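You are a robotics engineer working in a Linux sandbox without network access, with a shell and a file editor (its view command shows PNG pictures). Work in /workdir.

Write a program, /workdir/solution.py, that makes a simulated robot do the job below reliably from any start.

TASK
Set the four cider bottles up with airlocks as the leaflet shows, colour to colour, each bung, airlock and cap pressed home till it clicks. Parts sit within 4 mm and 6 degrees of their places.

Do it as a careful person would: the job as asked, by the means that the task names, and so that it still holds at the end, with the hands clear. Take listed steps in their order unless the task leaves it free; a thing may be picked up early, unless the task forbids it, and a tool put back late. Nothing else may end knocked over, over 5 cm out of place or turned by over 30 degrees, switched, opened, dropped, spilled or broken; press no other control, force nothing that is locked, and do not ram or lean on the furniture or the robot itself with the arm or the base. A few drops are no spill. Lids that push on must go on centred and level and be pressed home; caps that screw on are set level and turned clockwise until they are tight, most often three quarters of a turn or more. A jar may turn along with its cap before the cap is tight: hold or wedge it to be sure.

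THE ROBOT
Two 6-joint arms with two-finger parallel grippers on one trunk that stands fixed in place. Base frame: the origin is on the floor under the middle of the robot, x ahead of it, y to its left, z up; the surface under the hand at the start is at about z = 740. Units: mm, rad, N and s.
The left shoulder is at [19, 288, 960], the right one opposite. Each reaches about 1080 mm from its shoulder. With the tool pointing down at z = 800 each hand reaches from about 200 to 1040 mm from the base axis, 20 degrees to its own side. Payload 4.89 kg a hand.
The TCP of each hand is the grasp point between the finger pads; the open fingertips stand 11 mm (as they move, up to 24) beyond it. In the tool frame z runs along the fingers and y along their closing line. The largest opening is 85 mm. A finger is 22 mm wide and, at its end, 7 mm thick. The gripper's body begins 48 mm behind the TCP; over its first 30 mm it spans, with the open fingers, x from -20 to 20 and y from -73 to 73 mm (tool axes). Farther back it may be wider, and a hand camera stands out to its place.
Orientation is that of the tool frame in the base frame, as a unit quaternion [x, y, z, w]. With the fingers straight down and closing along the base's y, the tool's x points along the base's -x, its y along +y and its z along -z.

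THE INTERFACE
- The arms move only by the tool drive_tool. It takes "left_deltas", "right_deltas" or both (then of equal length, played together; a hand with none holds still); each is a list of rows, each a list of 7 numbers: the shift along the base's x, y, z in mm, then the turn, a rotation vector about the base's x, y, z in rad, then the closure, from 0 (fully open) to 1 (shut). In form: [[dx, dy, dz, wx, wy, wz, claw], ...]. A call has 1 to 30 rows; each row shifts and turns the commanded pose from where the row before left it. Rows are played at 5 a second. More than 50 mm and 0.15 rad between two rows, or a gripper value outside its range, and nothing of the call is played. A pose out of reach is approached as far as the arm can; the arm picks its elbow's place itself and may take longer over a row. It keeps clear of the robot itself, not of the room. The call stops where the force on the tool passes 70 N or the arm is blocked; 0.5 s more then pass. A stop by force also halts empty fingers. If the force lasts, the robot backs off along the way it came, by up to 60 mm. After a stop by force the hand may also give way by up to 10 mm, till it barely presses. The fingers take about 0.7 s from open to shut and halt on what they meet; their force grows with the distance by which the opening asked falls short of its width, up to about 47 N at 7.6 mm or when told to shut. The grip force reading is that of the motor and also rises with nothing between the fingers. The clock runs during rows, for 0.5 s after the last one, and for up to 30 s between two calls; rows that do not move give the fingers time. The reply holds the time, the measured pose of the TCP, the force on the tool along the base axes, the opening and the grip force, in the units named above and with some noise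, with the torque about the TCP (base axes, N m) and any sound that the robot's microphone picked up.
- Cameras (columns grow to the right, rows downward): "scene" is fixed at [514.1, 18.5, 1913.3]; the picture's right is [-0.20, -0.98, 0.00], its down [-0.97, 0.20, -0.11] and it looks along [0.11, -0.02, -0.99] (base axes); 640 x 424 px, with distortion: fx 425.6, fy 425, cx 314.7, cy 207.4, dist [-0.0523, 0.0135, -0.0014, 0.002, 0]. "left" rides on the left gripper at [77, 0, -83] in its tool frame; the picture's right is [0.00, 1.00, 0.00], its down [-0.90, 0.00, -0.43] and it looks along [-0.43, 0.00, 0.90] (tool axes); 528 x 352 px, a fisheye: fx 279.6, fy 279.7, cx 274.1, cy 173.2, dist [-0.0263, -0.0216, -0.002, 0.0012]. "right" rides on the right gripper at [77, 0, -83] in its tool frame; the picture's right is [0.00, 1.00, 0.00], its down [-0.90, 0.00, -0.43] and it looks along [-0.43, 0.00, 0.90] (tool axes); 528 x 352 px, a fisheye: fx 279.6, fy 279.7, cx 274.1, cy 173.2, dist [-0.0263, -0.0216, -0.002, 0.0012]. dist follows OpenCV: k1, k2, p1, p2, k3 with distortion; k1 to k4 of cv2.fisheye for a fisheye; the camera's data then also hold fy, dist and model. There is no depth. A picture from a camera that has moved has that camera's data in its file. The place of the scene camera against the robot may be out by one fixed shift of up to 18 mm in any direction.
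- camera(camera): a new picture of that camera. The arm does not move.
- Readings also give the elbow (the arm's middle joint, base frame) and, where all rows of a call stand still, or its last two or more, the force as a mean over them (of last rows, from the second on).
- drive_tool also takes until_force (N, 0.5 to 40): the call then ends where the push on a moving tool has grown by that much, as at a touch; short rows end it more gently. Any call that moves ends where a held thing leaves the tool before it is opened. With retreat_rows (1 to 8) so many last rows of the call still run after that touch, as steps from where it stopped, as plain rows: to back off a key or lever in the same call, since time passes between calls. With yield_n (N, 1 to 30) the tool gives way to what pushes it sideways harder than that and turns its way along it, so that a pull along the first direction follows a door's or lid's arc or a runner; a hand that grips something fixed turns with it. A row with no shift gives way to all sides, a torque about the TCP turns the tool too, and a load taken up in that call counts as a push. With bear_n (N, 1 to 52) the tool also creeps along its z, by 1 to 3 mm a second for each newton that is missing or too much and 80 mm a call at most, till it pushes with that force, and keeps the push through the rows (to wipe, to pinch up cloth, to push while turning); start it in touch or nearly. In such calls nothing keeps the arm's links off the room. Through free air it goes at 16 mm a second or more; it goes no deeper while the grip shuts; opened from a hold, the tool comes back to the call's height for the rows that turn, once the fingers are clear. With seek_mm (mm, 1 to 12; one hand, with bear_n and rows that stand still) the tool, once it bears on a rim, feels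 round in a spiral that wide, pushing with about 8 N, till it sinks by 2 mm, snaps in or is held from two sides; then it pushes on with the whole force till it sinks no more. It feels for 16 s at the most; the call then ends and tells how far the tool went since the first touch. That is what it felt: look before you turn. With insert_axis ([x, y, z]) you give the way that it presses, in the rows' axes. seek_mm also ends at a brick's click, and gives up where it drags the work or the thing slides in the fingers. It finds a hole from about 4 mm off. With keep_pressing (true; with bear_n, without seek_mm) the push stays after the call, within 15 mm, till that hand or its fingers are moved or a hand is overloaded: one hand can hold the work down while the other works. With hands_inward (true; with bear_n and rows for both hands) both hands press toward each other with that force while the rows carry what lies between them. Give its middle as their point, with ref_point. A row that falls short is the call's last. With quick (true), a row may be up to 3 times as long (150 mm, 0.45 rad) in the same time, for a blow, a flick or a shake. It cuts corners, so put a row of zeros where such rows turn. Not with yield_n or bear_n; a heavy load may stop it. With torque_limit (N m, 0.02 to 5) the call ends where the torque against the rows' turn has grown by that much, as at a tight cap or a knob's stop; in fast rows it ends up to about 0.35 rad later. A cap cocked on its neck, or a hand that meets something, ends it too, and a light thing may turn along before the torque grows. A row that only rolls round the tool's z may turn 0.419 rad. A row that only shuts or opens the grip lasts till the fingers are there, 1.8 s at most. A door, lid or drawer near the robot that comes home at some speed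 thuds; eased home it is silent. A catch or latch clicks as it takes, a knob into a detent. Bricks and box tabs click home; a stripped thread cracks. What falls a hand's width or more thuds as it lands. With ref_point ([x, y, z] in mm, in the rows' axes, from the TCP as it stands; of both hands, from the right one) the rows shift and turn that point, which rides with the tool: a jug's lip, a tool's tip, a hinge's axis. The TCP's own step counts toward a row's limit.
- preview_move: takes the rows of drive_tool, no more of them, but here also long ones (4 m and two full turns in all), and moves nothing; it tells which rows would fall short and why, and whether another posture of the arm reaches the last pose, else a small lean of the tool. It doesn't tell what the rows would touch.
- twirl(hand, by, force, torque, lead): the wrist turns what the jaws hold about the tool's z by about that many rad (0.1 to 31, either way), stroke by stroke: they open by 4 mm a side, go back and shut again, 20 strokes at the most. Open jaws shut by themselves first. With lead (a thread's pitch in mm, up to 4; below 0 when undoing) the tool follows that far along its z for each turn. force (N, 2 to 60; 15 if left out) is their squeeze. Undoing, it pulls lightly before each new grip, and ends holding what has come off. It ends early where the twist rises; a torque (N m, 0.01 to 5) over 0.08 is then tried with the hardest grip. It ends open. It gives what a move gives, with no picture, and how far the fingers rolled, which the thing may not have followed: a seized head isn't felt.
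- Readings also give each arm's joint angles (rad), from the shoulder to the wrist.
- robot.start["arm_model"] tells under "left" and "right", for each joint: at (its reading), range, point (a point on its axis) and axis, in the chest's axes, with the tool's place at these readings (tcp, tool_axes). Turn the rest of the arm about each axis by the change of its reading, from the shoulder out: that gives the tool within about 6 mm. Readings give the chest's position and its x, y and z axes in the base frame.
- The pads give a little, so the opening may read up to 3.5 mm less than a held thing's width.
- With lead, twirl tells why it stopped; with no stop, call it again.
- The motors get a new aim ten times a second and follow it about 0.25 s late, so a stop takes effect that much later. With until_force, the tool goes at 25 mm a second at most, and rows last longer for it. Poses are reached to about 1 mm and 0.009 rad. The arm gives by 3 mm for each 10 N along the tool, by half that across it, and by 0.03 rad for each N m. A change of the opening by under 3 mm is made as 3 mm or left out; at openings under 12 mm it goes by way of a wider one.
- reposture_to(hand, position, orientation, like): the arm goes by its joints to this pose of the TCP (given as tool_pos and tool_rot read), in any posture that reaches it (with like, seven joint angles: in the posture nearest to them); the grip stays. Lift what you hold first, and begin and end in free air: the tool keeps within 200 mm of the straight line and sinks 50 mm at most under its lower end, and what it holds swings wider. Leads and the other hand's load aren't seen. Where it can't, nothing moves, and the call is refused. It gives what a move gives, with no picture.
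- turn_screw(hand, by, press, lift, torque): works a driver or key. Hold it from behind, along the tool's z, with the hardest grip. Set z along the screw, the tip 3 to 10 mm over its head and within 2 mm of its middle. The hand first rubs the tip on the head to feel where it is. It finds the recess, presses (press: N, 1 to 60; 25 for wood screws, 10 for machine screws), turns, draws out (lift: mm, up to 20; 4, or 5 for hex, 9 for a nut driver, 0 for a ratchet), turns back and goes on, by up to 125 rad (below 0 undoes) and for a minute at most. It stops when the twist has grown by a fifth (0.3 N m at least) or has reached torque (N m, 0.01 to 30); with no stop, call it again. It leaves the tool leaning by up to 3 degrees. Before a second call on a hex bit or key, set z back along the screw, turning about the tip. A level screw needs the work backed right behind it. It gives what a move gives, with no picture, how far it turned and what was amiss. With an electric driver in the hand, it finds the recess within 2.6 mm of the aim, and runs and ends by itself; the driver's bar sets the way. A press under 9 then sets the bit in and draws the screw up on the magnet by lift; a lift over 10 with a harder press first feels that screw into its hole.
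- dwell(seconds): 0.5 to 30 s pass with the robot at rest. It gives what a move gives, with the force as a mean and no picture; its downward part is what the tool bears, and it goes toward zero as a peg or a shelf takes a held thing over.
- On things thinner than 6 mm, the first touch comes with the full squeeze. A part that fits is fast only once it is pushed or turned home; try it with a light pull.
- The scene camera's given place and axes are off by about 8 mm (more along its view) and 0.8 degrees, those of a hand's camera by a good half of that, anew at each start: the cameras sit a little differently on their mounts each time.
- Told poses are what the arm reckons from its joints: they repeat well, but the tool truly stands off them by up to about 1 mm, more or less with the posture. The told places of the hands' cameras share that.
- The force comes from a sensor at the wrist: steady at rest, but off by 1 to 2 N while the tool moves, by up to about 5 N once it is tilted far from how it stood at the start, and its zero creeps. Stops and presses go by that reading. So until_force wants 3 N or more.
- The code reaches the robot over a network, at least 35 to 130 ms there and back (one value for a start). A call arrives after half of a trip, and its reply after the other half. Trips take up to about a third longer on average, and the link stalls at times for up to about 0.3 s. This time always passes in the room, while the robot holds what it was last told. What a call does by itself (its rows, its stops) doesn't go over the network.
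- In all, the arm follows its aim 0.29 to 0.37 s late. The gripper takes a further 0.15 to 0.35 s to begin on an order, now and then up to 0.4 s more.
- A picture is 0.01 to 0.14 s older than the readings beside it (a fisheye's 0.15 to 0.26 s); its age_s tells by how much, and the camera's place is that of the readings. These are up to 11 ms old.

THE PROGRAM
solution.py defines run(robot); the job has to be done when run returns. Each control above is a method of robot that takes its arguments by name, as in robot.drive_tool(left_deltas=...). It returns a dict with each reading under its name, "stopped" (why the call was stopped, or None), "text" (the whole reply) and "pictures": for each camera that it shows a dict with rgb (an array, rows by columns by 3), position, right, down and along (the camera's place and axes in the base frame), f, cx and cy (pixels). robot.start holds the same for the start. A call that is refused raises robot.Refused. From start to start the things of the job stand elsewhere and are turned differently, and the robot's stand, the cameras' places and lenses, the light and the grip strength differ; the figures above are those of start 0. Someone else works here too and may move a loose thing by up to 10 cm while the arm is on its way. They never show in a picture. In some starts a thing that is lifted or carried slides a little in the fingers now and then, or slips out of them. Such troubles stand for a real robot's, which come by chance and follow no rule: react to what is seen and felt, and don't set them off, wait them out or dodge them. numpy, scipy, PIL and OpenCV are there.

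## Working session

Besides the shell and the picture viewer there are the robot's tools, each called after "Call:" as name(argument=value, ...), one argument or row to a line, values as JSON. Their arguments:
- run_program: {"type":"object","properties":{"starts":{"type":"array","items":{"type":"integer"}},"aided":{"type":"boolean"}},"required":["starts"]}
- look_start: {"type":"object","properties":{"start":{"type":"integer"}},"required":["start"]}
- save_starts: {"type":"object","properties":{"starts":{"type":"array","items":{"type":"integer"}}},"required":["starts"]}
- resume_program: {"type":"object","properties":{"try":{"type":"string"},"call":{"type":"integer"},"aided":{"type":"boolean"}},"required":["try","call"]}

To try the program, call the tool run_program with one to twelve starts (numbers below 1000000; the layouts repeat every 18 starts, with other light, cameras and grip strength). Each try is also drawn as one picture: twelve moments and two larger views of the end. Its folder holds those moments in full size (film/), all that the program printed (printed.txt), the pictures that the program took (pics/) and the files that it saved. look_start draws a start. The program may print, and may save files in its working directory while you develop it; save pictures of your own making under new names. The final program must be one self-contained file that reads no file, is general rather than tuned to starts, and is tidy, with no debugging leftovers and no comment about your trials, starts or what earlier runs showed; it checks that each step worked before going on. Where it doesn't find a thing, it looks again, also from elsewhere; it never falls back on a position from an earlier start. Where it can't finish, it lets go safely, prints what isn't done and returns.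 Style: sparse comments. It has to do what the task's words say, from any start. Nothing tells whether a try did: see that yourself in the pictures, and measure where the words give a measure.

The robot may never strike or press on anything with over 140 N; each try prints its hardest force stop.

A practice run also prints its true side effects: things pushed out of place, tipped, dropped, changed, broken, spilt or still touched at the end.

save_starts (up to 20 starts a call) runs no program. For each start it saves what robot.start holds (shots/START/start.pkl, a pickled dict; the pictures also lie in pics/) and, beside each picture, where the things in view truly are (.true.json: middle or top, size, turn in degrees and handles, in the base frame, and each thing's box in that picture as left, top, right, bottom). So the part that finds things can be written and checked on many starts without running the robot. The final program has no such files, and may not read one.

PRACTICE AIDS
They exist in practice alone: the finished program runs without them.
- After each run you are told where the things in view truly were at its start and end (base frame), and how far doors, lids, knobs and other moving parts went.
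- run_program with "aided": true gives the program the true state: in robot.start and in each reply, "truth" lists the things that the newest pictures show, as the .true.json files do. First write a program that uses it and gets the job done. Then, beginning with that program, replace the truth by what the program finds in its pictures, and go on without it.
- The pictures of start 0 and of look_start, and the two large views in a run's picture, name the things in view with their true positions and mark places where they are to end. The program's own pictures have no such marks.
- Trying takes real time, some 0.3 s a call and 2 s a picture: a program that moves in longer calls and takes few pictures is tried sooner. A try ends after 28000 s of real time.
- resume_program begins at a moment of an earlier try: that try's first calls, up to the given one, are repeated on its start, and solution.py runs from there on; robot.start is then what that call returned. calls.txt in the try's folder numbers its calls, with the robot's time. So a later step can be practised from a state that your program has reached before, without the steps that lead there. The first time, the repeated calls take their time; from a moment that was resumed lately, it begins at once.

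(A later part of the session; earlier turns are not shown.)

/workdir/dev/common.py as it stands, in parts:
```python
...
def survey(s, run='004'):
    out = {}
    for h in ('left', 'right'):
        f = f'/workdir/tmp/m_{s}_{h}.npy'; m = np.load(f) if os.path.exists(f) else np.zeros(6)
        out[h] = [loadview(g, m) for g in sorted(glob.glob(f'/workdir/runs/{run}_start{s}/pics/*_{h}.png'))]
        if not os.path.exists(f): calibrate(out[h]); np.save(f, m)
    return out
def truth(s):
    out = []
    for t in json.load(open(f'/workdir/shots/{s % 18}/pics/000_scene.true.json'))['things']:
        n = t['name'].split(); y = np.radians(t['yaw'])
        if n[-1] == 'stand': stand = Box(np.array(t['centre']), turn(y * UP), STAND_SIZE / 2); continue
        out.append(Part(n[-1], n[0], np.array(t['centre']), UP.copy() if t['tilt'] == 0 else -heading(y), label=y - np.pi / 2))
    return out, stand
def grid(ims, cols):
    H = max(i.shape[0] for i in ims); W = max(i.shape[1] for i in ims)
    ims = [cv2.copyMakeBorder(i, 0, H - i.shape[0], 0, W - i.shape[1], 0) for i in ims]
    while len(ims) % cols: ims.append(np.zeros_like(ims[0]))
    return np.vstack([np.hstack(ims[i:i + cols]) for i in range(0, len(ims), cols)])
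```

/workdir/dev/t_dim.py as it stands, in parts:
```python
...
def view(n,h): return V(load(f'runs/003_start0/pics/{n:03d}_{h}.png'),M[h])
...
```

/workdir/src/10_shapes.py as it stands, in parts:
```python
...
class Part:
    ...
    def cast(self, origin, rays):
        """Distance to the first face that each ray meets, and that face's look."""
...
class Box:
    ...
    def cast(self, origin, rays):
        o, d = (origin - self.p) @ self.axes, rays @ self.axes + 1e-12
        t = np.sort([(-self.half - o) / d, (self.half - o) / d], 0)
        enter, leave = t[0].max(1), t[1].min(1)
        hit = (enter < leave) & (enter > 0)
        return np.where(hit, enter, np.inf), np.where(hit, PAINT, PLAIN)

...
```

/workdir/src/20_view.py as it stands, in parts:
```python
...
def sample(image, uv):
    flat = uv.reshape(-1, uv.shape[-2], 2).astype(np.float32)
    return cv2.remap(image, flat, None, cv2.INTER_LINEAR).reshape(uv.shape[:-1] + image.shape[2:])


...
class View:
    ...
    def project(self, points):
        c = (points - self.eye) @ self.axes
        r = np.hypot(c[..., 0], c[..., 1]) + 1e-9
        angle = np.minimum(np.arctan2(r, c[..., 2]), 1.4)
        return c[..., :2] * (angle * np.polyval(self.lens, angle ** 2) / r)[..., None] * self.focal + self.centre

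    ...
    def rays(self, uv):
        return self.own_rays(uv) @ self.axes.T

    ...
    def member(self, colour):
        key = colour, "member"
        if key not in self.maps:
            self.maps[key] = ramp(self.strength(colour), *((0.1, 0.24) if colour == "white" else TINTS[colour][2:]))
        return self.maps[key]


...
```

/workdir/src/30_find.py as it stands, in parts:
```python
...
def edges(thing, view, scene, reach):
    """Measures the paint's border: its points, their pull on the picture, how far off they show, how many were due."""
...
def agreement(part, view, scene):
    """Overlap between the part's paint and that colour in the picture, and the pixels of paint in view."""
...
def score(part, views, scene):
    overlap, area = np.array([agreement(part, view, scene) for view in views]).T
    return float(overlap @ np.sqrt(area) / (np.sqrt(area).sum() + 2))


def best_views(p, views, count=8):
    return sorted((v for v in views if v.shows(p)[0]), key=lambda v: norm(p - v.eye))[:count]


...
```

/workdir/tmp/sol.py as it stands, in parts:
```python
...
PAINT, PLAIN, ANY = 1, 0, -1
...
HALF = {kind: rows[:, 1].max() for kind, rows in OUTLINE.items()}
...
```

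```bash
cd /workdir && cat src/10_shapes.py src/15_hand.py src/20_view.py
```

```text
"""Sets four cider bottles up in their stand with bung, airlock, float and dust cap."""
from dataclasses import dataclass, field, replace
from functools import cached_property
from itertools import combinations, product

import cv2
import numpy as np
from numpy.linalg import norm
from scipy.optimize import least_squares, linear_sum_assignment
from scipy.spatial.transform import Rotation

TABLE = 740.0
UP = np.array([0.0, 0.0, 1.0])
COLOURS = ("red", "green", "yellow", "blue")
KINDS = ("bottle", "bung", "airlock", "float", "cap")

# Outlines of the turned parts about their middles: radius, height, look of the face that ends there.
PAINT, PLAIN, ANY = 1, 0, -1
OUTLINE = {
    "bottle": [(0, -65, ANY), (33.2, -64.99, PLAIN), (33.2, -26, PLAIN), (33.2, 9, PAINT), (33, 17, PLAIN),
               (28, 30, ANY), (16.5, 41, ANY), (16.5, 64.99, ANY), (0, 65, ANY)],
    "bung": [(5, -13, ANY), (10.2, -12.99, PAINT), (12.3, 1, PAINT), (17.5, 1.01, PAINT), (17.5, 12.99, PAINT),
             (5.3, 13, PAINT), (5, -13, ANY)],
    "airlock": [(0, -39, ANY), (3.5, -38.99, PAINT), (4.6, -37, PAINT), (4.7, -17, PAINT), (8, -16.99, PAINT),
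                (8, -14, PAINT), (17, -10, PAINT), (17, -5, PAINT), (17, 33, PLAIN), (17, 38.99, PAINT),
                (14.7, 39, PAINT), (14.7, 33, PAINT), (14.7, -5, ANY), (0, -4.99, ANY)],
    "float": [(0, -18, ANY), (10.5, -17.99, ANY), (10.5, 17.99, ANY), (0, 18, PAINT)],
    "cap": [(0, 4, ANY), (18.3, 3.99, PAINT), (18.3, -6, PAINT), (20.5, -5.99, PAINT), (20.5, 5.99, PAINT),
            (0, 6, PAINT)],
}
OUTLINE = {kind: np.array(rows, float) for kind, rows in OUTLINE.items()}
HALF = {kind: rows[:, 1].max() for kind, rows in OUTLINE.items()}
RADIUS = {kind: rows[:, 0].max() for kind, rows in OUTLINE.items()}
# Cylinders that enclose each part: radius, from height, to height.
HULL = {"bottle": [(33.5, -65, 35), (18, 35, 65)], "bung": [(18, -13, 13)], "float": [(10.5, -18, 18)],
        "airlock": [(17, -14, 39), (5, -39, -14)], "cap": [(20.5, -6, 6)]}
# Height of each part's middle over the table once it is home.
HOME = {"bottle": 77.0, "bung": 141.0, "airlock": 171.0, "float": 190.0, "cap": 207.0}
STAND_SIZE = np.array([344.0, 96.0, 36.0])
RACK_SIZE = np.array([240.0, 55.0, 30.0])
POCKETS = (-126.0, -42.0, 42.0, 126.0)
TAG_Y, TAG_HALF = -42.0, np.array([30.0, 4.0])


class Trouble(Exception):
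    """A step did not work out."""


def unit(v):
    return v / (norm(v, axis=-1, keepdims=True) + 1e-12)


def turn(vector):
    return Rotation.from_rotvec(vector).as_matrix()


def wrap(angle):
    return (angle + np.pi) % (2 * np.pi) - np.pi


def heading(angle):
    angle = np.asarray(angle, float)
    return np.stack([np.cos(angle), np.sin(angle), 0 * angle], -1)


def bearing(v):
    return np.arctan2(v[..., 1], v[..., 0])


def across(axis):
    """Two unit vectors square to the axis and to each other."""
    u = unit(np.cross(axis, UP if abs(axis[2]) < 0.9 else [0.0, 1.0, 0.0]))
    return u, np.cross(axis, u)


@dataclass(eq=False)
class Part:
    kind: str
    colour: str
    p: np.ndarray = None
    axis: np.ndarray = field(default_factory=UP.copy)
    label: float = None
    home: bool = False

    def __str__(self):
        return f"{self.colour} {self.kind}"

    def cast(self, origin, rays):
        """Distance to the first face that each ray meets, and that face's look."""
        rows = OUTLINE[self.kind]
        r0, h0 = rows[:-1, 0], rows[:-1, 1]
        dr, dh = np.diff(rows[:, 0]), np.diff(rows[:, 1])
        near = rays @ (self.p - origin)
        o = origin + near[:, None] * rays - self.p
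        oh, rh = (o @ self.axis)[:, None], (rays @ self.axis)[:, None]
        m, n = r0 + dr / dh * (oh - h0), dr / dh * rh
        a, b = 1 - rh ** 2 - n ** 2, -oh * rh - m * n
        c = (o * o).sum(1)[:, None] - oh ** 2 - m ** 2
        with np.errstate(invalid="ignore", divide="ignore"):
            root = np.sqrt(b * b - a * c)
            t = np.stack([(-b - root) / a, (-b + root) / a])
            t = np.where(np.abs((oh + t * rh - h0) / dh - 0.5) <= 0.5, t, np.inf).min(0)
        depth = t.min(1)
        looks = rows[1:, 2] if self.kind != "float" or self.axis[2] > 0.7 else np.full(len(dr), PAINT)
        return near + depth, np.where(np.isfinite(depth), looks[t.argmin(1)], PLAIN)

    def distance(self, points):
        d = points - self.p
        h = d @ self.axis
        r = np.sqrt(np.maximum((d * d).sum(-1) - h * h, 0))
        gaps = [outside(np.stack([r - radius, np.abs(h - (lo + hi) / 2) - (hi - lo) / 2], -1))
                for radius, lo, hi in HULL[self.kind]]
        return np.min(gaps, 0)

    def lines(self, eye, pitch):
        """Points on the rims and flanks that can border the paint, with their tangents."""
        rows = OUTLINE[self.kind]
        u, v = across(self.axis)
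        to_eye = eye - self.p
        facing, off = np.arctan2(to_eye @ v, to_eye @ u), np.hypot(to_eye @ u, to_eye @ v)
        painted = np.append((rows[:, 2] == PAINT) | (self.kind == "float"), False)
        points, tangents = [], []
        for i, (r, h, _) in enumerate(rows):
            if r > 0 and (painted[i] or painted[i + 1]):
                count = max(8, int(2 * np.pi * r / pitch))
                t = facing + np.arange(count)[:, None] * 2 * np.pi / count
                points.append(self.p + h * self.axis + r * (np.cos(t) * u + np.sin(t) * v))
                tangents.append(np.cos(t) * v - np.sin(t) * u)
            r0, h0, _ = rows[i - 1]
            if i and painted[i] and h - h0 > 3 and off > r:
                s = np.linspace(0, 1, int((h - h0) / pitch) + 3)[1:-1, None]
                for t in facing + np.arccos(r / off) * np.array([-1, 1]):
                    out = np.cos(t) * u + np.sin(t) * v
                    points.append(self.p + (h0 + s * (h - h0)) * self.axis + (r0 + s * (r - r0)) * out)
                    tangents.append(np.tile(unit((h - h0) * self.axis + (r - r0) * out), (len(s), 1)))
        return np.vstack(points), np.vstack(tangents)

    def shift(self, move, spin):
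        self.p, self.axis = self.p + move, turn(spin) @ self.axis


@dataclass(eq=False)
class Box:
    p: np.ndarray
    axes: np.ndarray
    half: np.ndarray
    colour: str = "wood"

    def cast(self, origin, rays):
        o, d = (origin - self.p) @ self.axes, rays @ self.axes + 1e-12
        t = np.sort([(-self.half - o) / d, (self.half - o) / d], 0)
        enter, leave = t[0].max(1), t[1].min(1)
        hit = (enter < leave) & (enter > 0)
        return np.where(hit, enter, np.inf), np.where(hit, PAINT, PLAIN)

    def lines(self, eye, pitch):
        points, tangents = [], []
        for i, a, b in product(range(3), (-1, 1), (-1, 1)):
            s = np.linspace(-1, 1, int(self.half[i] / pitch) + 3)[1:-1]
            points.append(np.roll(np.stack([s, a + 0 * s, b + 0 * s], 1), i, 1) * self.half)
            tangents.append(np.tile(self.axes[:, i], (len(s), 1)))
        return self.p + np.vstack(points) @ self.axes.T, np.vstack(tangents)

    def distance(self, points):
        return outside(np.abs((points - self.p) @ self.axes) - self.half)

    def shift(self, move, spin):
        self.p, self.axes = self.p + move, turn(spin) @ self.axes


def outside(excess):
    return norm(np.maximum(excess, 0), axis=-1) + np.minimum(excess.max(-1), 0)


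FINGERS_DOWN = np.diag([-1.0, 1.0, -1.0])


@dataclass
class Pose:
    """A tool pose with a level closing line. With positive pitch the fingers lean toward the yaw's heading."""
    p: np.ndarray
    yaw: float = 0.0
    pitch: float = 0.0

    @cached_property
    def axes(self):
        return tool_axes(self.yaw, self.pitch)

    def moved(self, by):
        return Pose(self.p + by, self.yaw, self.pitch)


def tool_axes(yaw, pitch):
    ahead, side = heading(yaw), heading(yaw + np.pi / 2)
    c, s = np.cos(pitch)[..., None], np.sin(pitch)[..., None]
    return np.stack([-c * ahead - s * UP, side, s * ahead - c * UP], -1)


def tip_depth(width):
    """How far the fingertips stand beyond the TCP at this opening."""
    return np.sqrt(57.15 ** 2 - (width / 2 - 5.7) ** 2) - 33.2


def finger_outlines(width):
    """Corners of convex pieces that cover the fingers, in the tool frame."""
    y, z = width / 2, tip_depth(width)
    pieces = [[(11, y, z), (11, y + 8, z), (11, y, z - 38), (11, y + 17, z - 38)],
              [(20, y + 1, z - 38), (15, y + 32, z - 44), (20, 6, -78), (15, 70, -78)]]
    return [np.array([(sx * a, sy * b, c) for a, b, c in piece for sx in (-1, 1)])
            for piece in pieces for sy in (-1, 1)] + [np.array(list(product((-24, 24), (-40, 0, 40), (-66, -90))))]


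# Hue, its tolerance (degrees), and the strengths at which a pixel starts to count and counts in full.
TINTS = {"red": (0, 13, 0.22, 0.42), "green": (128, 28, 0.15, 0.3), "yellow": (49, 11, 0.35, 0.6),
         "blue": (222, 20, 0.2, 0.38), "wood": (30, 7, 0.25, 0.4), "brown": (19, 8, 0.15, 0.28)}


def sample(image, uv):
    flat = uv.reshape(-1, uv.shape[-2], 2).astype(np.float32)
    return cv2.remap(image, flat, None, cv2.INTER_LINEAR).reshape(uv.shape[:-1] + image.shape[2:])


def ramp(x, lo, hi):
    return np.clip((x - lo) / (hi - lo), 0, 1).astype(np.float32)


class View:
    """A picture from a hand's camera. `mount` is that camera's shared correction: shift and turn."""

    def __init__(self, picture, mount, fingers):
        self.rgb = np.asarray(picture["rgb"], np.uint8)
        self.told_eye = np.array(picture["position"], float)
        self.told_axes = Rotation.from_matrix(
            np.array([picture["right"], picture["down"], picture["along"]], float).T).as_matrix()
        self.focal = np.array([picture["f"], picture.get("fy", picture["f"])], float)
        self.centre = np.array([picture["cx"], picture["cy"]], float)
        self.lens = np.append(np.array(picture["dist"], float)[3::-1], 1)
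        self.mount, self.fingers = mount, fingers
        self.maps = {}
        self.remount()

    def remount(self):
        self.eye = self.told_eye + self.told_axes @ self.mount[:3]
        self.axes = self.told_axes @ turn(self.mount[3:])

    def project(self, points):
        c = (points - self.eye) @ self.axes
        r = np.hypot(c[..., 0], c[..., 1]) + 1e-9
        angle = np.minimum(np.arctan2(r, c[..., 2]), 1.4)
        return c[..., :2] * (angle * np.polyval(self.lens, angle ** 2) / r)[..., None] * self.focal + self.centre

    def own_rays(self, uv):
        q = (uv - self.centre) / self.focal
        bent = angle = norm(q, axis=-1, keepdims=True) + 1e-9
        for _ in range(6):
            angle = np.minimum(bent / np.polyval(self.lens, np.minimum(angle, 1.4) ** 2), 1.4)
        return np.concatenate([q * np.sin(angle) / bent, np.cos(angle)], -1)

    def rays(self, uv):
        return self.own_rays(uv) @ self.axes.T

    def on_plane(self, uv, z):
        ray = self.rays(uv)
        return self.eye + ray * (z - self.eye[2]) / np.minimum(ray[..., 2:], -1e-3)

    def open_area(self, margin):
        """Where the picture shows neither the hand nor the lens's dark corners."""
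        mask = np.zeros(self.rgb.shape[:2], np.uint8)
        cv2.circle(mask, self.centre.astype(int).tolist(), int(0.95 * self.focal[0]), 1, -1)
        for outline in self.fingers:
            cv2.fillConvexPoly(mask, cv2.convexHull(self.project(outline).astype(np.int32)), 0)
        return cv2.erode(mask, np.ones((2 * margin + 1,) * 2, np.uint8), borderValue=0)

    @cached_property
    def usable(self):
        return self.open_area(1).astype(np.float32)

    def shows(self, points):
        return sample(self.usable, self.project(np.atleast_2d(points))) > 0.99

    @cached_property
    def balanced(self):
        """The picture, scaled so that the table's grey is 1 in each channel."""
        x, y = np.meshgrid(np.arange(600, 1000, 12.0), np.arange(-520, 560, 12.0))
        spots = np.stack([x, y, 0 * x + TABLE], -1).reshape(-1, 3)
        pixels = sample(self.rgb, self.project(spots))[self.shows(spots)].astype(float)
        if len(pixels) < 40:
            pixels = self.rgb[::8, ::8].reshape(-1, 3).astype(float)
        pixels = pixels[pixels.max(1) >= 0.7 * np.median(pixels.max(1))] + 1
        tint = np.log(pixels[:, [0, 2]] / pixels[:, 1:2])
        trial = tint[::max(1, len(tint) // 150)]
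        close = norm(trial[:, None] - tint, axis=-1) < 0.04
        best = np.argmax(close.sum(1) * np.exp(-(norm(trial, axis=1) / 0.35) ** 2))
        return (self.rgb / np.median(pixels[close[best]], 0)).astype(np.float32)

    @cached_property
    def hsv(self):
        return cv2.cvtColor(cv2.GaussianBlur(self.balanced, (0, 0), 0.6), cv2.COLOR_RGB2HSV)

    def strength(self, colour):
        """How strongly each pixel shows the colour."""
        if colour not in self.maps:
            hue, saturation, value = np.moveaxis(self.hsv, -1, 0)
            if colour == "white":
                grey = np.where((saturation < 0.2) & (value > 0.45), value, 1)
                small = np.clip(grey[::4, ::4] * 100, 0, 255).astype(np.uint8)
                ground = cv2.resize(cv2.medianBlur(small, 27), value.shape[::-1]) / 100
                found = np.maximum(value / np.maximum(ground, 0.3) - 1, 0) * ramp(saturation, 0.32, 0.2)
            else:
                middle, width = TINTS[colour][:2]
                off = np.abs((hue - middle + 180) % 360 - 180)
                found = saturation * ramp(off, 1.25 * width, 0.75 * width) * ramp(value, 0.08, 0.2)
            self.maps[colour] = found.astype(np.float32)
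        return self.maps[colour]

    def member(self, colour):
        key = colour, "member"
        if key not in self.maps:
            self.maps[key] = ramp(self.strength(colour), *((0.1, 0.24) if colour == "white" else TINTS[colour][2:]))
        return self.maps[key]


def calibrate(views):
    """Finds how the camera sits on the hand from features that its pictures share. Returns their places."""
    sift = cv2.SIFT_create(700, contrastThreshold=0.015, enable_precise_upscale=True)
    features = []
    for view in views:
        keys, words = sift.detectAndCompute(cv2.cvtColor(view.rgb, cv2.COLOR_RGB2GRAY), view.open_area(14))
        features.append((view.own_rays(np.array([k.pt for k in keys])), np.sqrt(words / words.sum(1)[:, None])))
    pairs, rays = [], []
    for i, j in combinations(range(len(views)), 2):
        a, b = features[i][0] @ views[i].axes.T, features[j][0] @ views[j].axes.T
        na, nb = np.cross(views[j].eye - views[i].eye, a), np.cross(views[j].eye - views[i].eye, b)
        skew = na @ b.T / np.sqrt((na ** 2).sum(1)[:, None] + (nb ** 2).sum(1))
        unlike = np.where(np.abs(skew) > 0.055, 4, 2 - 2 * features[i][1] @ features[j][1].T)
        match, two = unlike.argmin(1), np.partition(unlike, 1, axis=1)
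        good = (two[:, 0] < np.minimum(0.25, 0.64 * two[:, 1])) & (unlike.argmin(0)[match] == np.arange(len(a)))
        pairs += [(i, j)] * good.sum()
        rays += zip(features[i][0][good], features[j][0][match[good]])
    if len(pairs) < 100:
        raise Trouble("a hand's camera sees too little to be calibrated")
    axes = np.array([v.told_axes for v in views])[np.array(pairs)]
    eyes = np.array([v.told_eye for v in views])[np.array(pairs)]
    rays = np.array(rays)

    def sight_lines(mount):
        return eyes + axes @ mount[:3], np.einsum("nkij,nkj->nki", axes, rays @ turn(mount[3:]).T)

    def misses(mount):
        eye, ray = sight_lines(mount)
        normal = np.cross((eye[:, 1] - eye[:, 0])[:, None], ray)
        return views[0].focal[0] * (normal[:, 0] * ray[:, 1]).sum(1) / np.sqrt((normal ** 2).sum((1, 2)))

    mount = views[0].mount
    for scale in (3, 1, 0.4):
        mount[:] = least_squares(misses, mount, loss="cauchy", f_scale=scale, x_scale=[1] * 3 + [0.003] * 3).x
    for view in views:
        view.remount()
    eye, ray = sight_lines(mount)
    sure = (np.abs(misses(mount)) < 0.6) & ((ray[:, 0] * ray[:, 1]).sum(1) < 0.985)
    square = np.eye(3) - ray[sure][..., None] * ray[sure][..., None, :]
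    return np.linalg.solve(square.sum(1), (square @ eye[sure][..., None]).sum(1))[..., 0]
```

```bash
cd /workdir && cat src/30_find.py dev/common.py dev/t_det.py dev/base0.py dev/exp_head.py
```

```text
def first_hit(things, view, uv):
    """For each pixel, the index of the nearest thing (-1 for none) and its look there."""
    rays = view.rays(uv.reshape(-1, 2))
    depth, look = np.moveaxis(np.array([thing.cast(view.eye, rays) for thing in things]), 1, 0)
    nearest = depth.argmin(0)
    return (np.where(np.isfinite(depth.min(0)), nearest, -1).reshape(uv.shape[:-1]),
            look[nearest, np.arange(len(rays))].reshape(uv.shape[:-1]))


def in_line(thing, scene, view):
    """The thing, followed by whatever may overlap it in the picture."""
    def cone(t):
        size = norm(t.half) if isinstance(t, Box) else np.hypot(HALF[t.kind], RADIUS[t.kind])
        return np.arcsin(min(1, size / norm(t.p - view.eye)))

    ray = unit(thing.p - view.eye)
    return [thing] + [t for t in scene if t is not thing
                      and unit(t.p - view.eye) @ ray > np.cos(cone(t) + cone(thing))]


def edges(thing, view, scene, reach):
    """Measures the paint's border: its points, their pull on the picture, how far off they show, how many were due."""
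    points, tangents = thing.lines(view.eye, 3 * norm(thing.p - view.eye) / view.focal[0])
    uv = view.project(points)
    normal = unit(view.project(points + 0.1 * tangents) - uv)[:, ::-1] * [1, -1]
    things = in_line(thing, scene, view)
    who, look = first_hit(things, view, uv[:, None] + np.array([-2.5, -1.2, -0.12, 0.12, 1.2, 2.5])[:, None] * normal[:, None])
    own = (who == 0) & (look == PAINT)
    alike = np.array([t.colour == thing.colour for t in things] + [False])[who] & (look == PAINT)
    forward = own[:, 1:3].all(1) & ~alike[:, 3:].any(1)
    keep = (forward | (own[:, 3:5].all(1) & ~alike[:, :3].any(1))) & view.shows(points)
    if not keep.any():
        return np.zeros((0, 3)), np.zeros((0, 3)), np.zeros(0), 0
    normal = np.where(forward[:, None], normal, -normal)[keep]
    points, uv = points[keep], uv[keep]

    def profile(image, offsets):
        return sample(image, uv[:, None] + offsets[..., None] * normal[:, None])

    offsets = np.arange(-reach, reach + 0.1, 0.5)
    strength = view.strength(thing.colour)
    step = (profile(strength, offsets - 1.3) - profile(strength, offsets + 1.3)) * (1 - 0.35 * (offsets / reach) ** 2)
    off = offsets[step.argmax(1)]
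    for _ in range(2):
        rgb = profile(view.balanced, off[:, None] + np.linspace(-2.25, 2.25, 10))
        change = rgb[:, 0] - rgb[:, -1]
        level = ((rgb - rgb[:, -1:]) * change[:, None]).sum(-1) / ((change ** 2).sum(-1)[:, None] + 1e-6)
        off = off + np.clip(0.5 * np.clip(level, 0, 1).sum(1) - 2.5, -1, 1)
    found = (step.max(1) > 0.08) & (norm(change, axis=1) > 0.1)
    pull = np.stack([((view.project(points + 0.1 * e) - uv) * normal).sum(1) * 10 for e in np.eye(3)], 1)
    return points[found], pull[found], off[found], len(points)


def fit(things, views, scene, spread, frame=np.eye(3), pivot=None, reaches=(5, 3, 2)):
    """Moves the things as one body onto their borders in the pictures.

    `spread` is how far they may be off: three shifts along and three turns about the frame's axes.
    Returns the share of the border that was found in place, and the number of such points.
    """
    pivot = things[0].p if pivot is None else pivot
    stiffness, total = np.diag(1 / np.square(spread, dtype=float)), np.zeros(6)
    for reach in reaches:
        seen = [edges(thing, view, scene, reach) for thing in things for view in views]
        points, pull, off = (np.concatenate([s[i] for s in seen]) for i in range(3))
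        if len(off) < 5:
            return 0.0, 0
        slope = np.hstack([pull @ frame, np.cross(points - pivot, pull) @ frame])
        step = np.zeros(6)
        for scale in np.geomspace(reach, max(0.45, reach / 5), 5):
            weighted = slope.T / (1 + ((off - slope @ step) / scale) ** 2)
            step = np.linalg.solve(weighted @ slope + stiffness, weighted @ off - stiffness @ total)
        total += step
        move, spin = frame @ step[:3], frame @ step[3:]
        for thing in things:
            thing.shift(move + (turn(spin) - np.eye(3)) @ (thing.p - pivot), spin)
        pivot = pivot + move
    count = int((np.abs(off - slope @ step) < 1).sum())
    return count / sum(s[3] for s in seen), count


ON_TABLE = (20, 20, 0.01, 1e-4, 1e-4, 0.5)


def agreement(part, view, scene):
    """Overlap between the part's paint and that colour in the picture, and the pixels of paint in view."""
    scale = view.focal[0] / norm(part.p - view.eye)
    u, v = across(part.axis)
    corners = np.array(list(product((-1, 1), repeat=3))) * [RADIUS[part.kind] + 3, RADIUS[part.kind] + 3, HALF[part.kind] + 3]
    corners = view.project(part.p + corners @ np.array([u, v, part.axis]))
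    lo, hi = corners.min(0), corners.max(0)
    if (hi < 0).any() or (lo > view.rgb.shape[1::-1]).any():
        return 0.0, 0.0
    pitch = max(1.0, (hi - lo).max() / 34)
    uv = np.stack(np.meshgrid(*(np.arange(a, b + pitch, pitch) for a, b in zip(lo, hi))), -1)
    who, look = first_hit(in_line(part, scene, view), view, uv)
    paint = (who == 0) & (look == PAINT)
    size = 2 * int(np.ceil(4.5 * scale / pitch)) + 1
    around = cv2.dilate((who == 0).astype(np.uint8), cv2.getStructuringElement(cv2.MORPH_ELLIPSE, (size, size))) > 0
    counts = around & (who <= 0) & (look != ANY) & (sample(view.usable, uv) > 0.99)
    if (counts & (who == 0)).sum() <= 0.6 * np.isfinite(part.cast(view.eye, view.rays(uv.reshape(-1, 2)))[0]).sum():
        return 0.0, 0.0
    shown, paint = sample(view.member(part.colour), uv)[counts], paint[counts]
    return np.minimum(shown, paint).sum() / (np.maximum(shown, paint).sum() + 1e-6), paint.sum() * pitch ** 2


def score(part, views, scene):
    overlap, area = np.array([agreement(part, view, scene) for view in views]).T
    return float(overlap @ np.sqrt(area) / (np.sqrt(area).sum() + 2))


def best_views(p, views, count=8):
    return sorted((v for v in views if v.shows(p)[0]), key=lambda v: norm(p - v.eye))[:count]


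def resting_guesses(kind, colour, view, uv, upset):
    """Ways in which the part could rest on the table with a patch of its paint at this pixel."""
    def at(height):
        return view.on_plane(uv, TABLE + height) * [1, 1, 0] + TABLE * UP

    half, radius = HALF[kind], RADIUS[kind]
    patch = {"bottle": -8, "bung": 7, "airlock": -14, "float": 12, "cap": 3}[kind]
    foot = at(half + patch)
    if kind == "bottle":
        foot = foot + 24 * unit((foot - view.eye) * [1, 1, 0])
    poses = [(foot + half * UP, UP)]
    if kind == "airlock":
        poses.append((at(2 * half - 4) + half * UP, UP))
    if kind == "float":
        poses += [(at(height) + half * UP, UP) for height in (half, 2 * half)]
    if kind == "airlock" or (upset and kind == "bung"):
        poses.append((at(half - patch) + half * UP, -UP))
    if kind == "airlock" or (upset and kind != "cap"):
        patch = 0 if kind == "float" else patch
        poses += [(at(radius + 4) + radius * UP - patch * a, a) for a in heading(np.arange(14) * np.pi / 7)]
    return [Part(kind, colour, p, axis.copy()) for p, axis in poses]


def on_table(p):
    return 380 < p[0] < 1250 and abs(p[1]) < 850


def detect(colour, views, scene, upset=False):
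    """The parts of this colour that rest on the table, surest first, each with its score."""
    found = []
    for view in views:
        mask = (view.member(colour) * view.usable > 0.5).astype(np.uint8)
        if colour == "white":
            mask = cv2.morphologyEx(mask, cv2.MORPH_OPEN, np.ones((5, 5), np.uint8))
        _, labels, stats, middles = cv2.connectedComponentsWithStats(mask)
        for i in np.argsort(-stats[1:, 4]) + 1:
            spot = view.on_plane(middles[i], TABLE + 25)
            area = stats[i, 4] * (norm(spot - view.eye) / view.focal[0]) ** 2
            if stats[i, 4] < 25 or not 100 < area < 5000 or norm(spot - view.eye) > 650 or not on_table(spot):
                continue
            sure = [part for part, quality in found if quality > 0.62] + [t for t in scene if t.colour == colour]
            if sure and (first_hit(sure, view, np.argwhere(labels == i)[::5, ::-1] * 1.0)[0] >= 0).mean() > 0.6:
                continue
            for kind in ("float",) if colour == "white" else ("bottle", "bung", "airlock", "cap"):
                guesses = [g for g in resting_guesses(kind, colour, view, middles[i], upset)
                           if all(t.distance(g.p) > 4 for t in scene)
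                           and all(t.cast(view.eye, view.rays(middles[i:i + 1]))[0] > norm(g.p - view.eye) - 45 for t in scene)]
                marks = [agreement(g, view, scene)[0] for g in guesses]
                if max(marks, default=0) < 0.25:
                    continue
                part = guesses[np.argmax(marks)]
                fit([part], [view], scene, ON_TABLE, reaches=(7, 4, 3))
                others = best_views(part.p, views)
                if len(others) > 1:
                    fit([part], others, scene, ON_TABLE, reaches=(3, 2))
                if others:
                    found.append((part, score(part, others, scene)))
    chosen = []
    for part, quality in sorted(found, key=lambda f: -f[1]):
        if quality > 0.4 and all(min(c.distance(part.p), part.distance(c.p)) > 4 for c, _ in chosen):
            chosen.append((part, quality))
    return chosen


def plan_view(views, colour, points):
    """How much of the colour the views show at these points."""
    total, weight = 0, 1e-3
    for view in views:
        w = view.shows(points) * (300 / norm(points - view.eye, axis=-1)) ** 2
        total, weight = total + w * sample(view.member(colour), view.project(points)), weight + w
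    return (total / weight).astype(np.float32)


def find_block(views, colour, size, scene=()):
    """The block of this colour and size on the table, or None."""
    cell = 4.0
    x, y = np.meshgrid(np.arange(400, 1200, cell), np.arange(-760, 760, cell))
    points = np.stack([x, y, 0 * x + TABLE + size[2]], -1)
    shown = plan_view(views, colour, points)
    span = np.arange(-52, 53) * cell
    best = (0.45, None)
    for yaw in np.radians(np.arange(0, 180, 3)):
        axes = turn(yaw * UP)
        gap = outside(np.abs(np.stack(np.meshgrid(span, span), -1) @ axes[:2, :2]) - size[:2] / 2)
        inner, border = gap < 0, (gap > 6) & (gap < 26)
        match = cv2.filter2D(shown, -1, (inner / inner.sum() - border / border.sum()).astype(np.float32))
        if match.max() > best[0]:
            best = (match.max(), Box(points.reshape(-1, 3)[match.argmax()] - size[2] / 2 * UP, axes, size / 2, colour))
    block = best[1]
    if block and best_views(block.p, views):
        fit([block], best_views(block.p, views), scene, ON_TABLE, reaches=(7, 4, 2))
    return block


def read_tags(stand, views):
    """Turns the stand's frame so that its tags lie at -y, and returns each colour's pocket along x."""
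    along = np.linspace(-25, 25, 11)
    local = np.array([[(x + a, TAG_Y, stand.half[2]) for a in along] for x in POCKETS])
    readings = []
    for axes in (stand.axes, stand.axes * [-1, -1, 1]):
        shown = np.array([plan_view(views, c, stand.p + local @ axes.T).mean(1) for c in COLOURS])
        rows, pockets = linear_sum_assignment(-shown)
        readings.append((shown[rows, pockets].mean(), axes, pockets))
    quality, stand.axes, pockets = max(readings, key=lambda r: r[0])
    return {c: POCKETS[i] for c, i in zip(COLOURS, pockets)} if quality > 0.25 else None


def find_leaflet(points):
    """A slab round the leaning board on which many of the features lie, or None."""
    points = points[(points[:, 2] > TABLE + 10) & (points[:, 2] < TABLE + 350) & (norm(points[:, :2], axis=1) < 1500)]
    if len(points) < 30:
        return None
    trios = points[np.random.default_rng(0).integers(len(points), size=(3000, 3))]
    normals = unit(np.cross(trios[:, 1] - trios[:, 0], trios[:, 2] - trios[:, 0]))
    near = np.abs(points @ normals.T - (trios[:, 0] * normals).sum(1)) < 3
    on = points[near[:, np.argmax(near.sum(0) * (np.abs(np.abs(normals[:, 2]) - 0.55) < 0.35))]]
    if len(on) < 25:
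        return None
    normal = np.linalg.svd(on - on.mean(0), full_matrices=False)[2][2]
    normal *= np.sign(normal[2])
    side = unit(np.cross(UP, normal))
    axes = np.array([side, np.cross(normal, side), normal]).T
    local = (on - on.mean(0)) @ axes
    lo = np.array([np.percentile(local[:, 0], 2) - 35, (TABLE - on[:, 2].mean()) / axes[2, 1], -150])
    hi = np.array([np.percentile(local[:, 0], 98) + 35, lo[1] + 300, 2])
    return Box(on.mean(0) + axes @ (lo + hi) / 2, axes, (hi - lo) / 2, "paper")


import glob, json, os, sys, time, pickle
_src = ''.join(open(f).read() for f in sorted(glob.glob('/workdir/src/*.py')))
open('/workdir/tmp/sol.py', 'w').write(_src)
sys.path.insert(0, '/workdir/tmp')
from sol import *
import sol
np.set_printoptions(suppress=True, precision=2, linewidth=170)
_A = np.array([[0, 1, 0], [-0.9029, 0, -0.4298], [-0.4298, 0, 0.9029]]).T
def loadview(f, mount, width=85):
    d = json.load(open(f[:-4] + '.json')); d['rgb'] = cv2.imread(f)[:, :, ::-1].copy()
    Rt = np.array([d['right'], d['down'], d['along']]).T @ _A.T
    tcp = np.array(d['position']) - Rt @ [77.3, 0, -82.7]
    v = View(d, mount, [tcp + o @ Rt.T for o in finger_outlines(width)]); v.name = os.path.basename(f); v.tcp = tcp; v.Rt = Rt
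    return v
def survey(s, run='004'):
    out = {}
    for h in ('left', 'right'):
        f = f'/workdir/tmp/m_{s}_{h}.npy'; m = np.load(f) if os.path.exists(f) else np.zeros(6)
        out[h] = [loadview(g, m) for g in sorted(glob.glob(f'/workdir/runs/{run}_start{s}/pics/*_{h}.png'))]
        if not os.path.exists(f): calibrate(out[h]); np.save(f, m)
    return out
def truth(s):
    out = []
    for t in json.load(open(f'/workdir/shots/{s % 18}/pics/000_scene.true.json'))['things']:
        n = t['name'].split(); y = np.radians(t['yaw'])
        if n[-1] == 'stand': stand = Box(np.array(t['centre']), turn(y * UP), STAND_SIZE / 2); continue
        out.append(Part(n[-1], n[0], np.array(t['centre']), UP.copy() if t['tilt'] == 0 else -heading(y), label=y - np.pi / 2))
    return out, stand
def grid(ims, cols):
    H = max(i.shape[0] for i in ims); W = max(i.shape[1] for i in ims)
    ims = [cv2.copyMakeBorder(i, 0, H - i.shape[0], 0, W - i.shape[1], 0) for i in ims]
    while len(ims) % cols: ims.append(np.zeros_like(ims[0]))
    return np.vstack([np.hstack(ims[i:i + cols]) for i in range(0, len(ims), cols)])
from common import *
for s in map(int,sys.argv[1:]):
    S=survey(s); parts,stand=truth(s); vs=S['left']+S['right']; t0=time.time()
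    pts=np.vstack([calibrate(S[h]) for h in S]); t1=time.time()
    leaf=find_leaflet(pts); st=find_block(vs,'wood',STAND_SIZE); rk=find_block(vs,'brown',RACK_SIZE); tags=read_tags(st,vs); t2=time.time()
    print('==',s,'stand',st.p-stand.p,np.degrees(wrap(bearing(st.axes[:,0])-bearing(stand.axes[:,0]))).round(1),list(tags.values()),'rack',rk.p,np.degrees(bearing(rk.axes[:,0])).round(),'leaf foot',leaf.p+leaf.axes@(leaf.half*[0,-1,1]),leaf.axes[:,2],leaf.half[0].round())
    scene=[leaf,st,rk]; got=[]
    for c in COLOURS+('white',):
        d=detect(c,vs,scene+([g for g in got] if c=='white' else []))
        line=''
        for p,q in d:
            t=[t for t in parts if t.kind==p.kind and t.colour==p.colour]
            t=min(t,key=lambda t:norm(t.p-p.p)) if t else None
            line+=' %s %.2f %s%s;'%(p.kind[:4],q,(p.p-t.p)[:2].round(1) if t else p.p[:2].round(),'' if t is None or p.kind!='airlock' else ' %.0fdeg'%np.degrees(np.arccos(min(1,p.axis@t.axis))))
            got.append(p)
        print('  ',c[0],line.replace('  ',' '))
    print('   time %.1f %.1f %.1f'%(t1-t0,t2-t1,time.time()-t2))
import numpy as np, cv2, time, pickle
from scipy.spatial.transform import Rotation as Rot

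DOWN = np.array([[-1., 0, 0], [0, 1, 0], [0, 0, -1]])
def Rz(a): return Rot.from_rotvec([0, 0, a]).as_matrix()
def Ry(a): return Rot.from_rotvec([0, a, 0]).as_matrix()
def Rx(a): return Rot.from_rotvec([a, 0, 0]).as_matrix()
def pose(yaw, pitch=0.0):
    return Rz(np.radians(yaw)) @ Ry(-np.radians(pitch)) @ DOWN

class Bot:
    def __init__(s, robot):
        s.r = robot; s.last = robot.start
        s.claw = {h: (0.0 if s.last[h+'_width'] > 80 else 1.0) for h in ('left', 'right')}
    def P(s, h): return np.array(s.last[h + '_tool_pos'], float)
    def R(s, h): return Rot.from_quat(s.last[h + '_tool_rot']).as_matrix()
    def go(s, h, p=None, R=None, claw=None, step=40, astep=0.13, show=True, **kw):
        p0, R0 = s.P(h), s.R(h)
        p = p0 if p is None else np.array(p, float)
        R = R0 if R is None else R
        if claw is not None: s.claw[h] = claw
        w = Rot.from_matrix(R @ R0.T).as_rotvec(); d = p - p0
        n = max(1, int(np.ceil(max(np.linalg.norm(d) / step, np.linalg.norm(w) / astep))))
        rows = [[*(d / n), *(w / n), s.claw[h]]] * n
        for i in range(0, n, 30):
            t0 = time.time()
            s.last = s.r.drive_tool(**{h + '_deltas': [list(map(float, r)) for r in rows[i:i + 30]]}, **kw)
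            if show: print('go', h, np.round(p, 1), '->', s.P(h), 'stop', s.last['stopped'], 't', s.last['t'], 'real %.1f' % (time.time() - t0), 'pics', list(s.last.get('pictures', {})))
        return s.last
    def pic(s, c):
        t0 = time.time()
        r = s.r.camera(camera=c)
        print('pic', c, 'real %.1f' % (time.time() - t0), r.get('t'))
        return r['pictures'][c]
LOG = open('log.txt', 'w')
def run(robot):
    b = Bot(robot)
    def rep(tag, h):
        r = b.last
        extra = [l[:200] for l in r['text'].split('\n') if not l.startswith(('t:', 'left_', 'right_', 'chest', 'left joints', 'right joints', 'stopped in'))]
        print(tag, r['t'], b.P(h), 'F', r[h + '_contact_force'], 'w', r[h + '_width'], r[h + '_finger_force'], (r['stopped'] or '')[:70], extra or '', file=LOG, flush=True)
    def go(h, p=None, R=None, claw=None, tag=None, **kw):
        b.go(h, p, R, claw, show=False, **kw)
        if tag: rep(tag, h)
    def rel(h, d, n=1, tag='rel', still=0, **kw):
        b.last = robot.drive_tool(**{h + '_deltas': [[*map(float, d), 0, 0, 0, b.claw[h]]] * n + [[0, 0, 0, 0, 0, 0, b.claw[h]]] * still}, **kw)
        if tag: rep(tag, h)
    def grip(h, c):
        b.claw[h] = c; rel(h, [0, 0, 0], tag='grip')
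    def pic(h): robot.camera(camera=h)
    L, R = 'left', 'right'
```

View /workdir/start0/pics/000_scene.png

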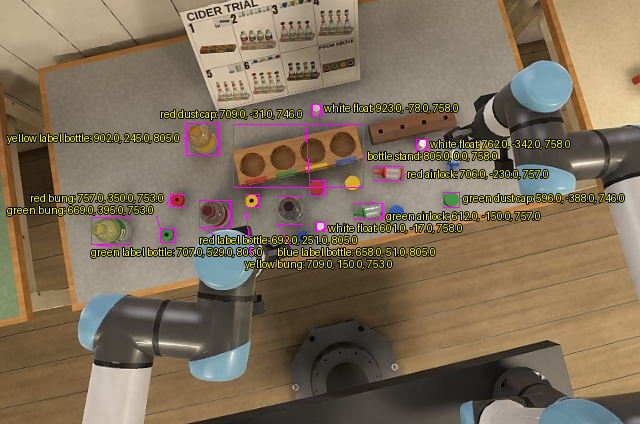

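```bash
cd /workdir && cat tmp/mont.py; ls runs/004_start0/pics | grep png | tr '\n' ' '; python tmp/mont.py tmp/a.png 3 1 0 $(ls runs/004_start0/pics/*_left.png | head -9)
```

```text
import sys,cv2,numpy as np,glob,os
# mont.py out cols scale rot files...
out,cols,sc,rot=sys.argv[1],int(sys.argv[2]),float(sys.argv[3]),int(sys.argv[4])
ims=[]
for f in sys.argv[5:]:
    im=cv2.imread(f)
    if rot: im=im[::-1,::-1].copy()
    im=cv2.resize(im,None,fx=sc,fy=sc,interpolation=cv2.INTER_CUBIC)
    cv2.putText(im,os.path.basename(f),(5,15),0,0.5,(0,255,255),1)
    ims.append(im)
H=max(i.shape[0] for i in ims);W=max(i.shape[1] for i in ims)
ims=[cv2.copyMakeBorder(i,0,H-i.shape[0],0,W-i.shape[1],0) for i in ims]
while len(ims)%cols: ims.append(np.zeros_like(ims[0]))
cv2.imwrite(out,np.vstack([np.hstack(ims[i:i+cols]) for i in range(0,len(ims),cols)]))
000_left.png 000_right.png 000_scene.png 004_scene.png 007_left.png 011_left.png 015_left.png 019_left.png 022_left.png 026_left.png 029_left.png 033_left.png 036_left.png 040_left.png 046_right.png 050_right.png 053_right.png 057_right.png 061_right.png 064_right.png 068_right.png 071_right.png 075_right.png 078_right.png 
```

View /workdir/tmp/a.png

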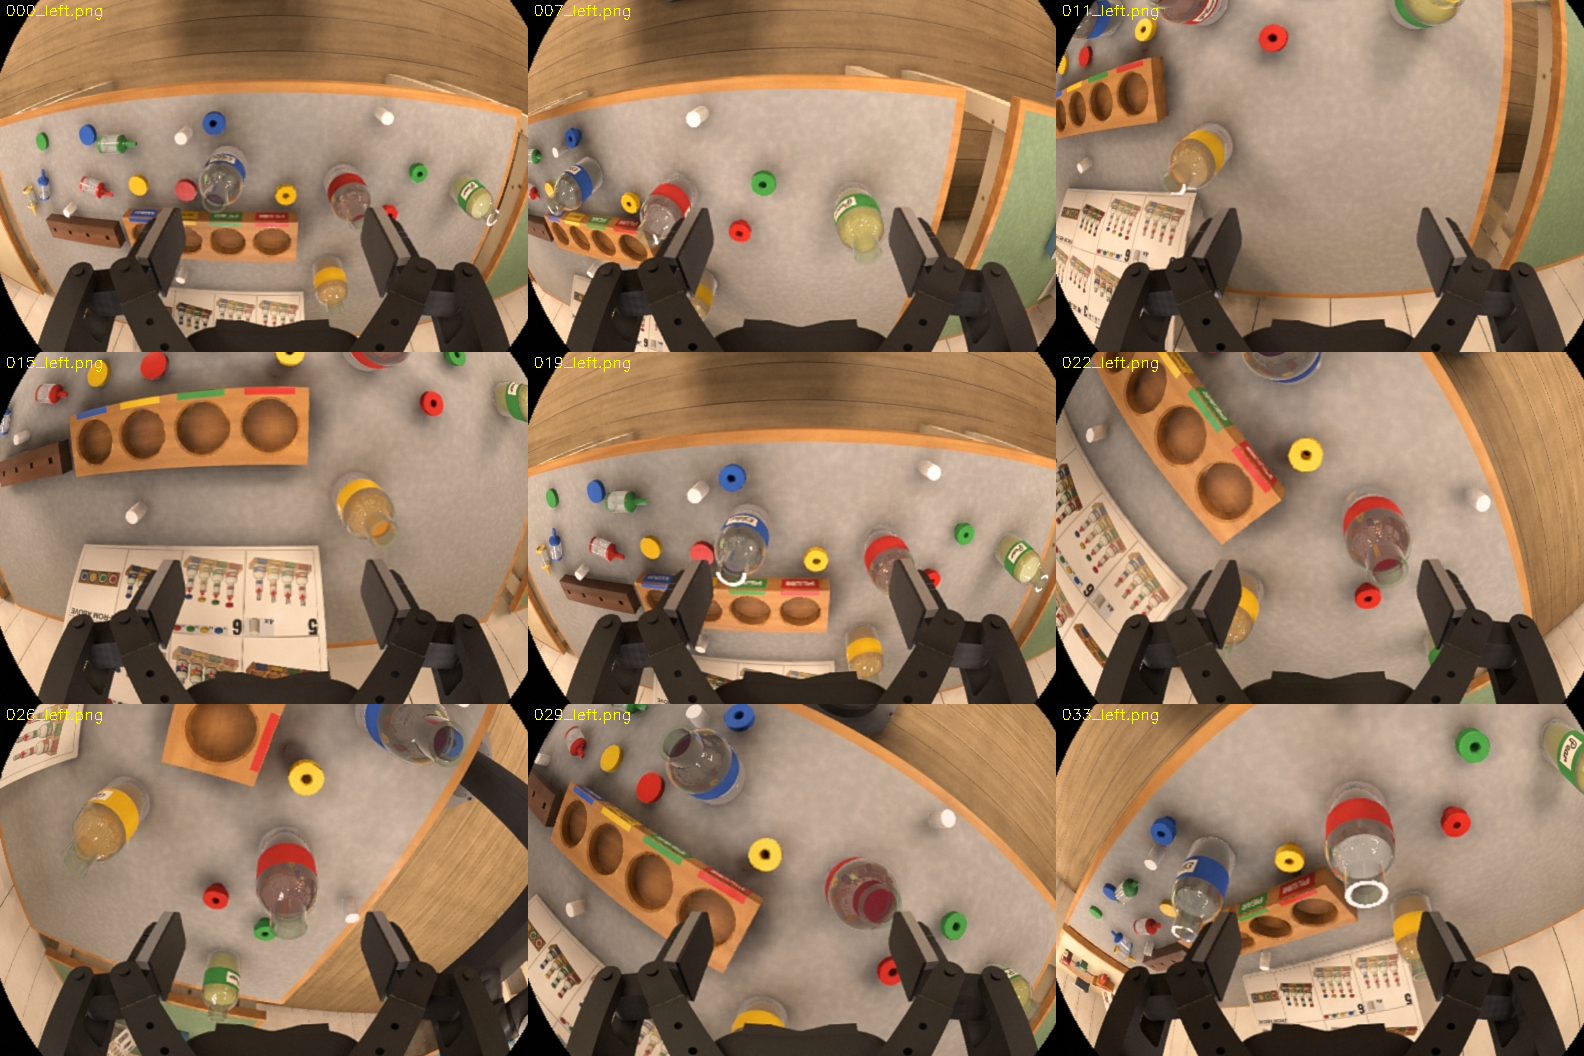

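```bash
cd /workdir && python - <<'E'
import re
s=open('src/30_find.py').read()
old=s[s.index("    counts = around & (who <= 0)"):s.index("    shown, paint = sample(view.member")]
new='''    usable = sample(view.usable, uv) > 0.99
    counts = around & (who <= 0) & (look != ANY) & usable
    if (paint & usable).sum() <= 0.6 * (part.cast(view.eye, view.rays(uv.reshape(-1, 2)))[1] == PAINT).sum():
        return 0.0, 0.0
'''
s=s.replace(old,new)
open('src/30_find.py','w').write(s)
E
cat > dev/t_sc.py <<'E'
from common import *
for s in map(int,sys.argv[2:]):
    S=survey(s); parts,stand=truth(s); vs=S['left']+S['right']
    ims=[]
    for p in parts:
        if p.kind!=sys.argv[1]: continue
        bv=best_views(p.p,vs)
        print(s,p,p.p.round(),'%.2f'%score(p,bv,[stand]),[round(float(agreement(p,v,[stand])[0]),2) for v in bv])
        for v in bv+[bv[-1]]*(8-len(bv)):
            c=v.project(p.p); r=int(v.focal[0]*(HALF[p.kind]+12)/norm(p.p-v.eye))
            M=np.array([[90/r,0,90-c[0]*90/r],[0,90/r,90-c[1]*90/r]])
            im=cv2.warpAffine(v.rgb[:,:,::-1],M,(180,180)); m=cv2.warpAffine((v.member(p.colour)*255).astype(np.uint8),M,(180,180))
            m=cv2.cvtColor(m,cv2.COLOR_GRAY2BGR)
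            pts=edges(p,v,[stand],2)[0]
            for q in v.project(pts): cv2.circle(m,tuple((M@[*q,1]).astype(int).tolist()),1,(0,0,255),-1)
            ims.append(np.vstack([im,m]))
    cv2.imwrite('/workdir/tmp/a.png',grid(ims,8))
E
cd dev && python t_sc.py bottle 1 3 9 0
```

```text
1 red bottle [828. 392. 805.] 0.51 [0.6, 0.17, 0.5, 0.63, 0.48, 0.56, 0.49]
1 green bottle [1095.  234.  805.] 0.77 [0.85, 0.81, 0.71]
1 yellow bottle [945. 259. 805.] 0.50 [0.74, 0.42, 0.57, 0.36, 0.35, 0.78, 0.46, 0.28]
1 blue bottle [818. 281. 805.] 0.61 [0.0, 0.17, 0.66, 0.9, 0.73, 0.54, 0.83, 0.54]
3 red bottle [904. 345. 805.] 0.75 [0.76, 0.5, 0.87, 0.89, 0.86, 0.74, 0.78, 0.59]
3 green bottle [624. 453. 805.] 0.86 [0.76, 0.89, 0.9, 0.86, 0.91, 0.94, 0.82]
3 yellow bottle [814. 101. 805.] 0.80 [0.88, 0.75, 0.0, 0.84, 0.84, 0.85, 0.88, 0.85]
3 blue bottle [554.  58. 805.] 0.74 [0.67, 0.74, 0.76, 0.63, 0.82, 0.9, 0.69]
9 red bottle [918. 471. 805.] 0.54 [0.36, 0.52, 0.72, 0.55, 0.5, 0.48, 0.62, 0.64]
9 green bottle [610. 504. 805.] 0.71 [0.81, 0.53, 0.87, 0.69, 0.8, 0.64, 0.72]
9 yellow bottle [926. 372. 805.] 0.78 [0.83, 0.66, 0.68, 0.85, 0.88, 0.84, 0.74, 0.82]
9 blue bottle [909. 265. 805.] 0.86 [0.83, 0.89, 0.9, 0.84, 0.84, 0.88, 0.85, 0.88]
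0 red bottle [692. 251. 805.] 0.76 [0.33, 0.94, 0.65, 0.68, 0.62, 0.85, 0.9, 0.83]
0 green bottle [707. 529. 805.] 0.51 [0.48, 0.71, 0.65, 0.39, 0.34, 0.39]
0 yellow bottle [902. 245. 805.] 0.78 [0.77, 0.75, 0.88, 0.76, 0.82, 0.65, 0.86, 0.84]
0 blue bottle [658.  51. 805.] 0.78 [0.0, 0.86, 0.86, 0.77, 0.91, 0.45, 0.9, 0.68]
```

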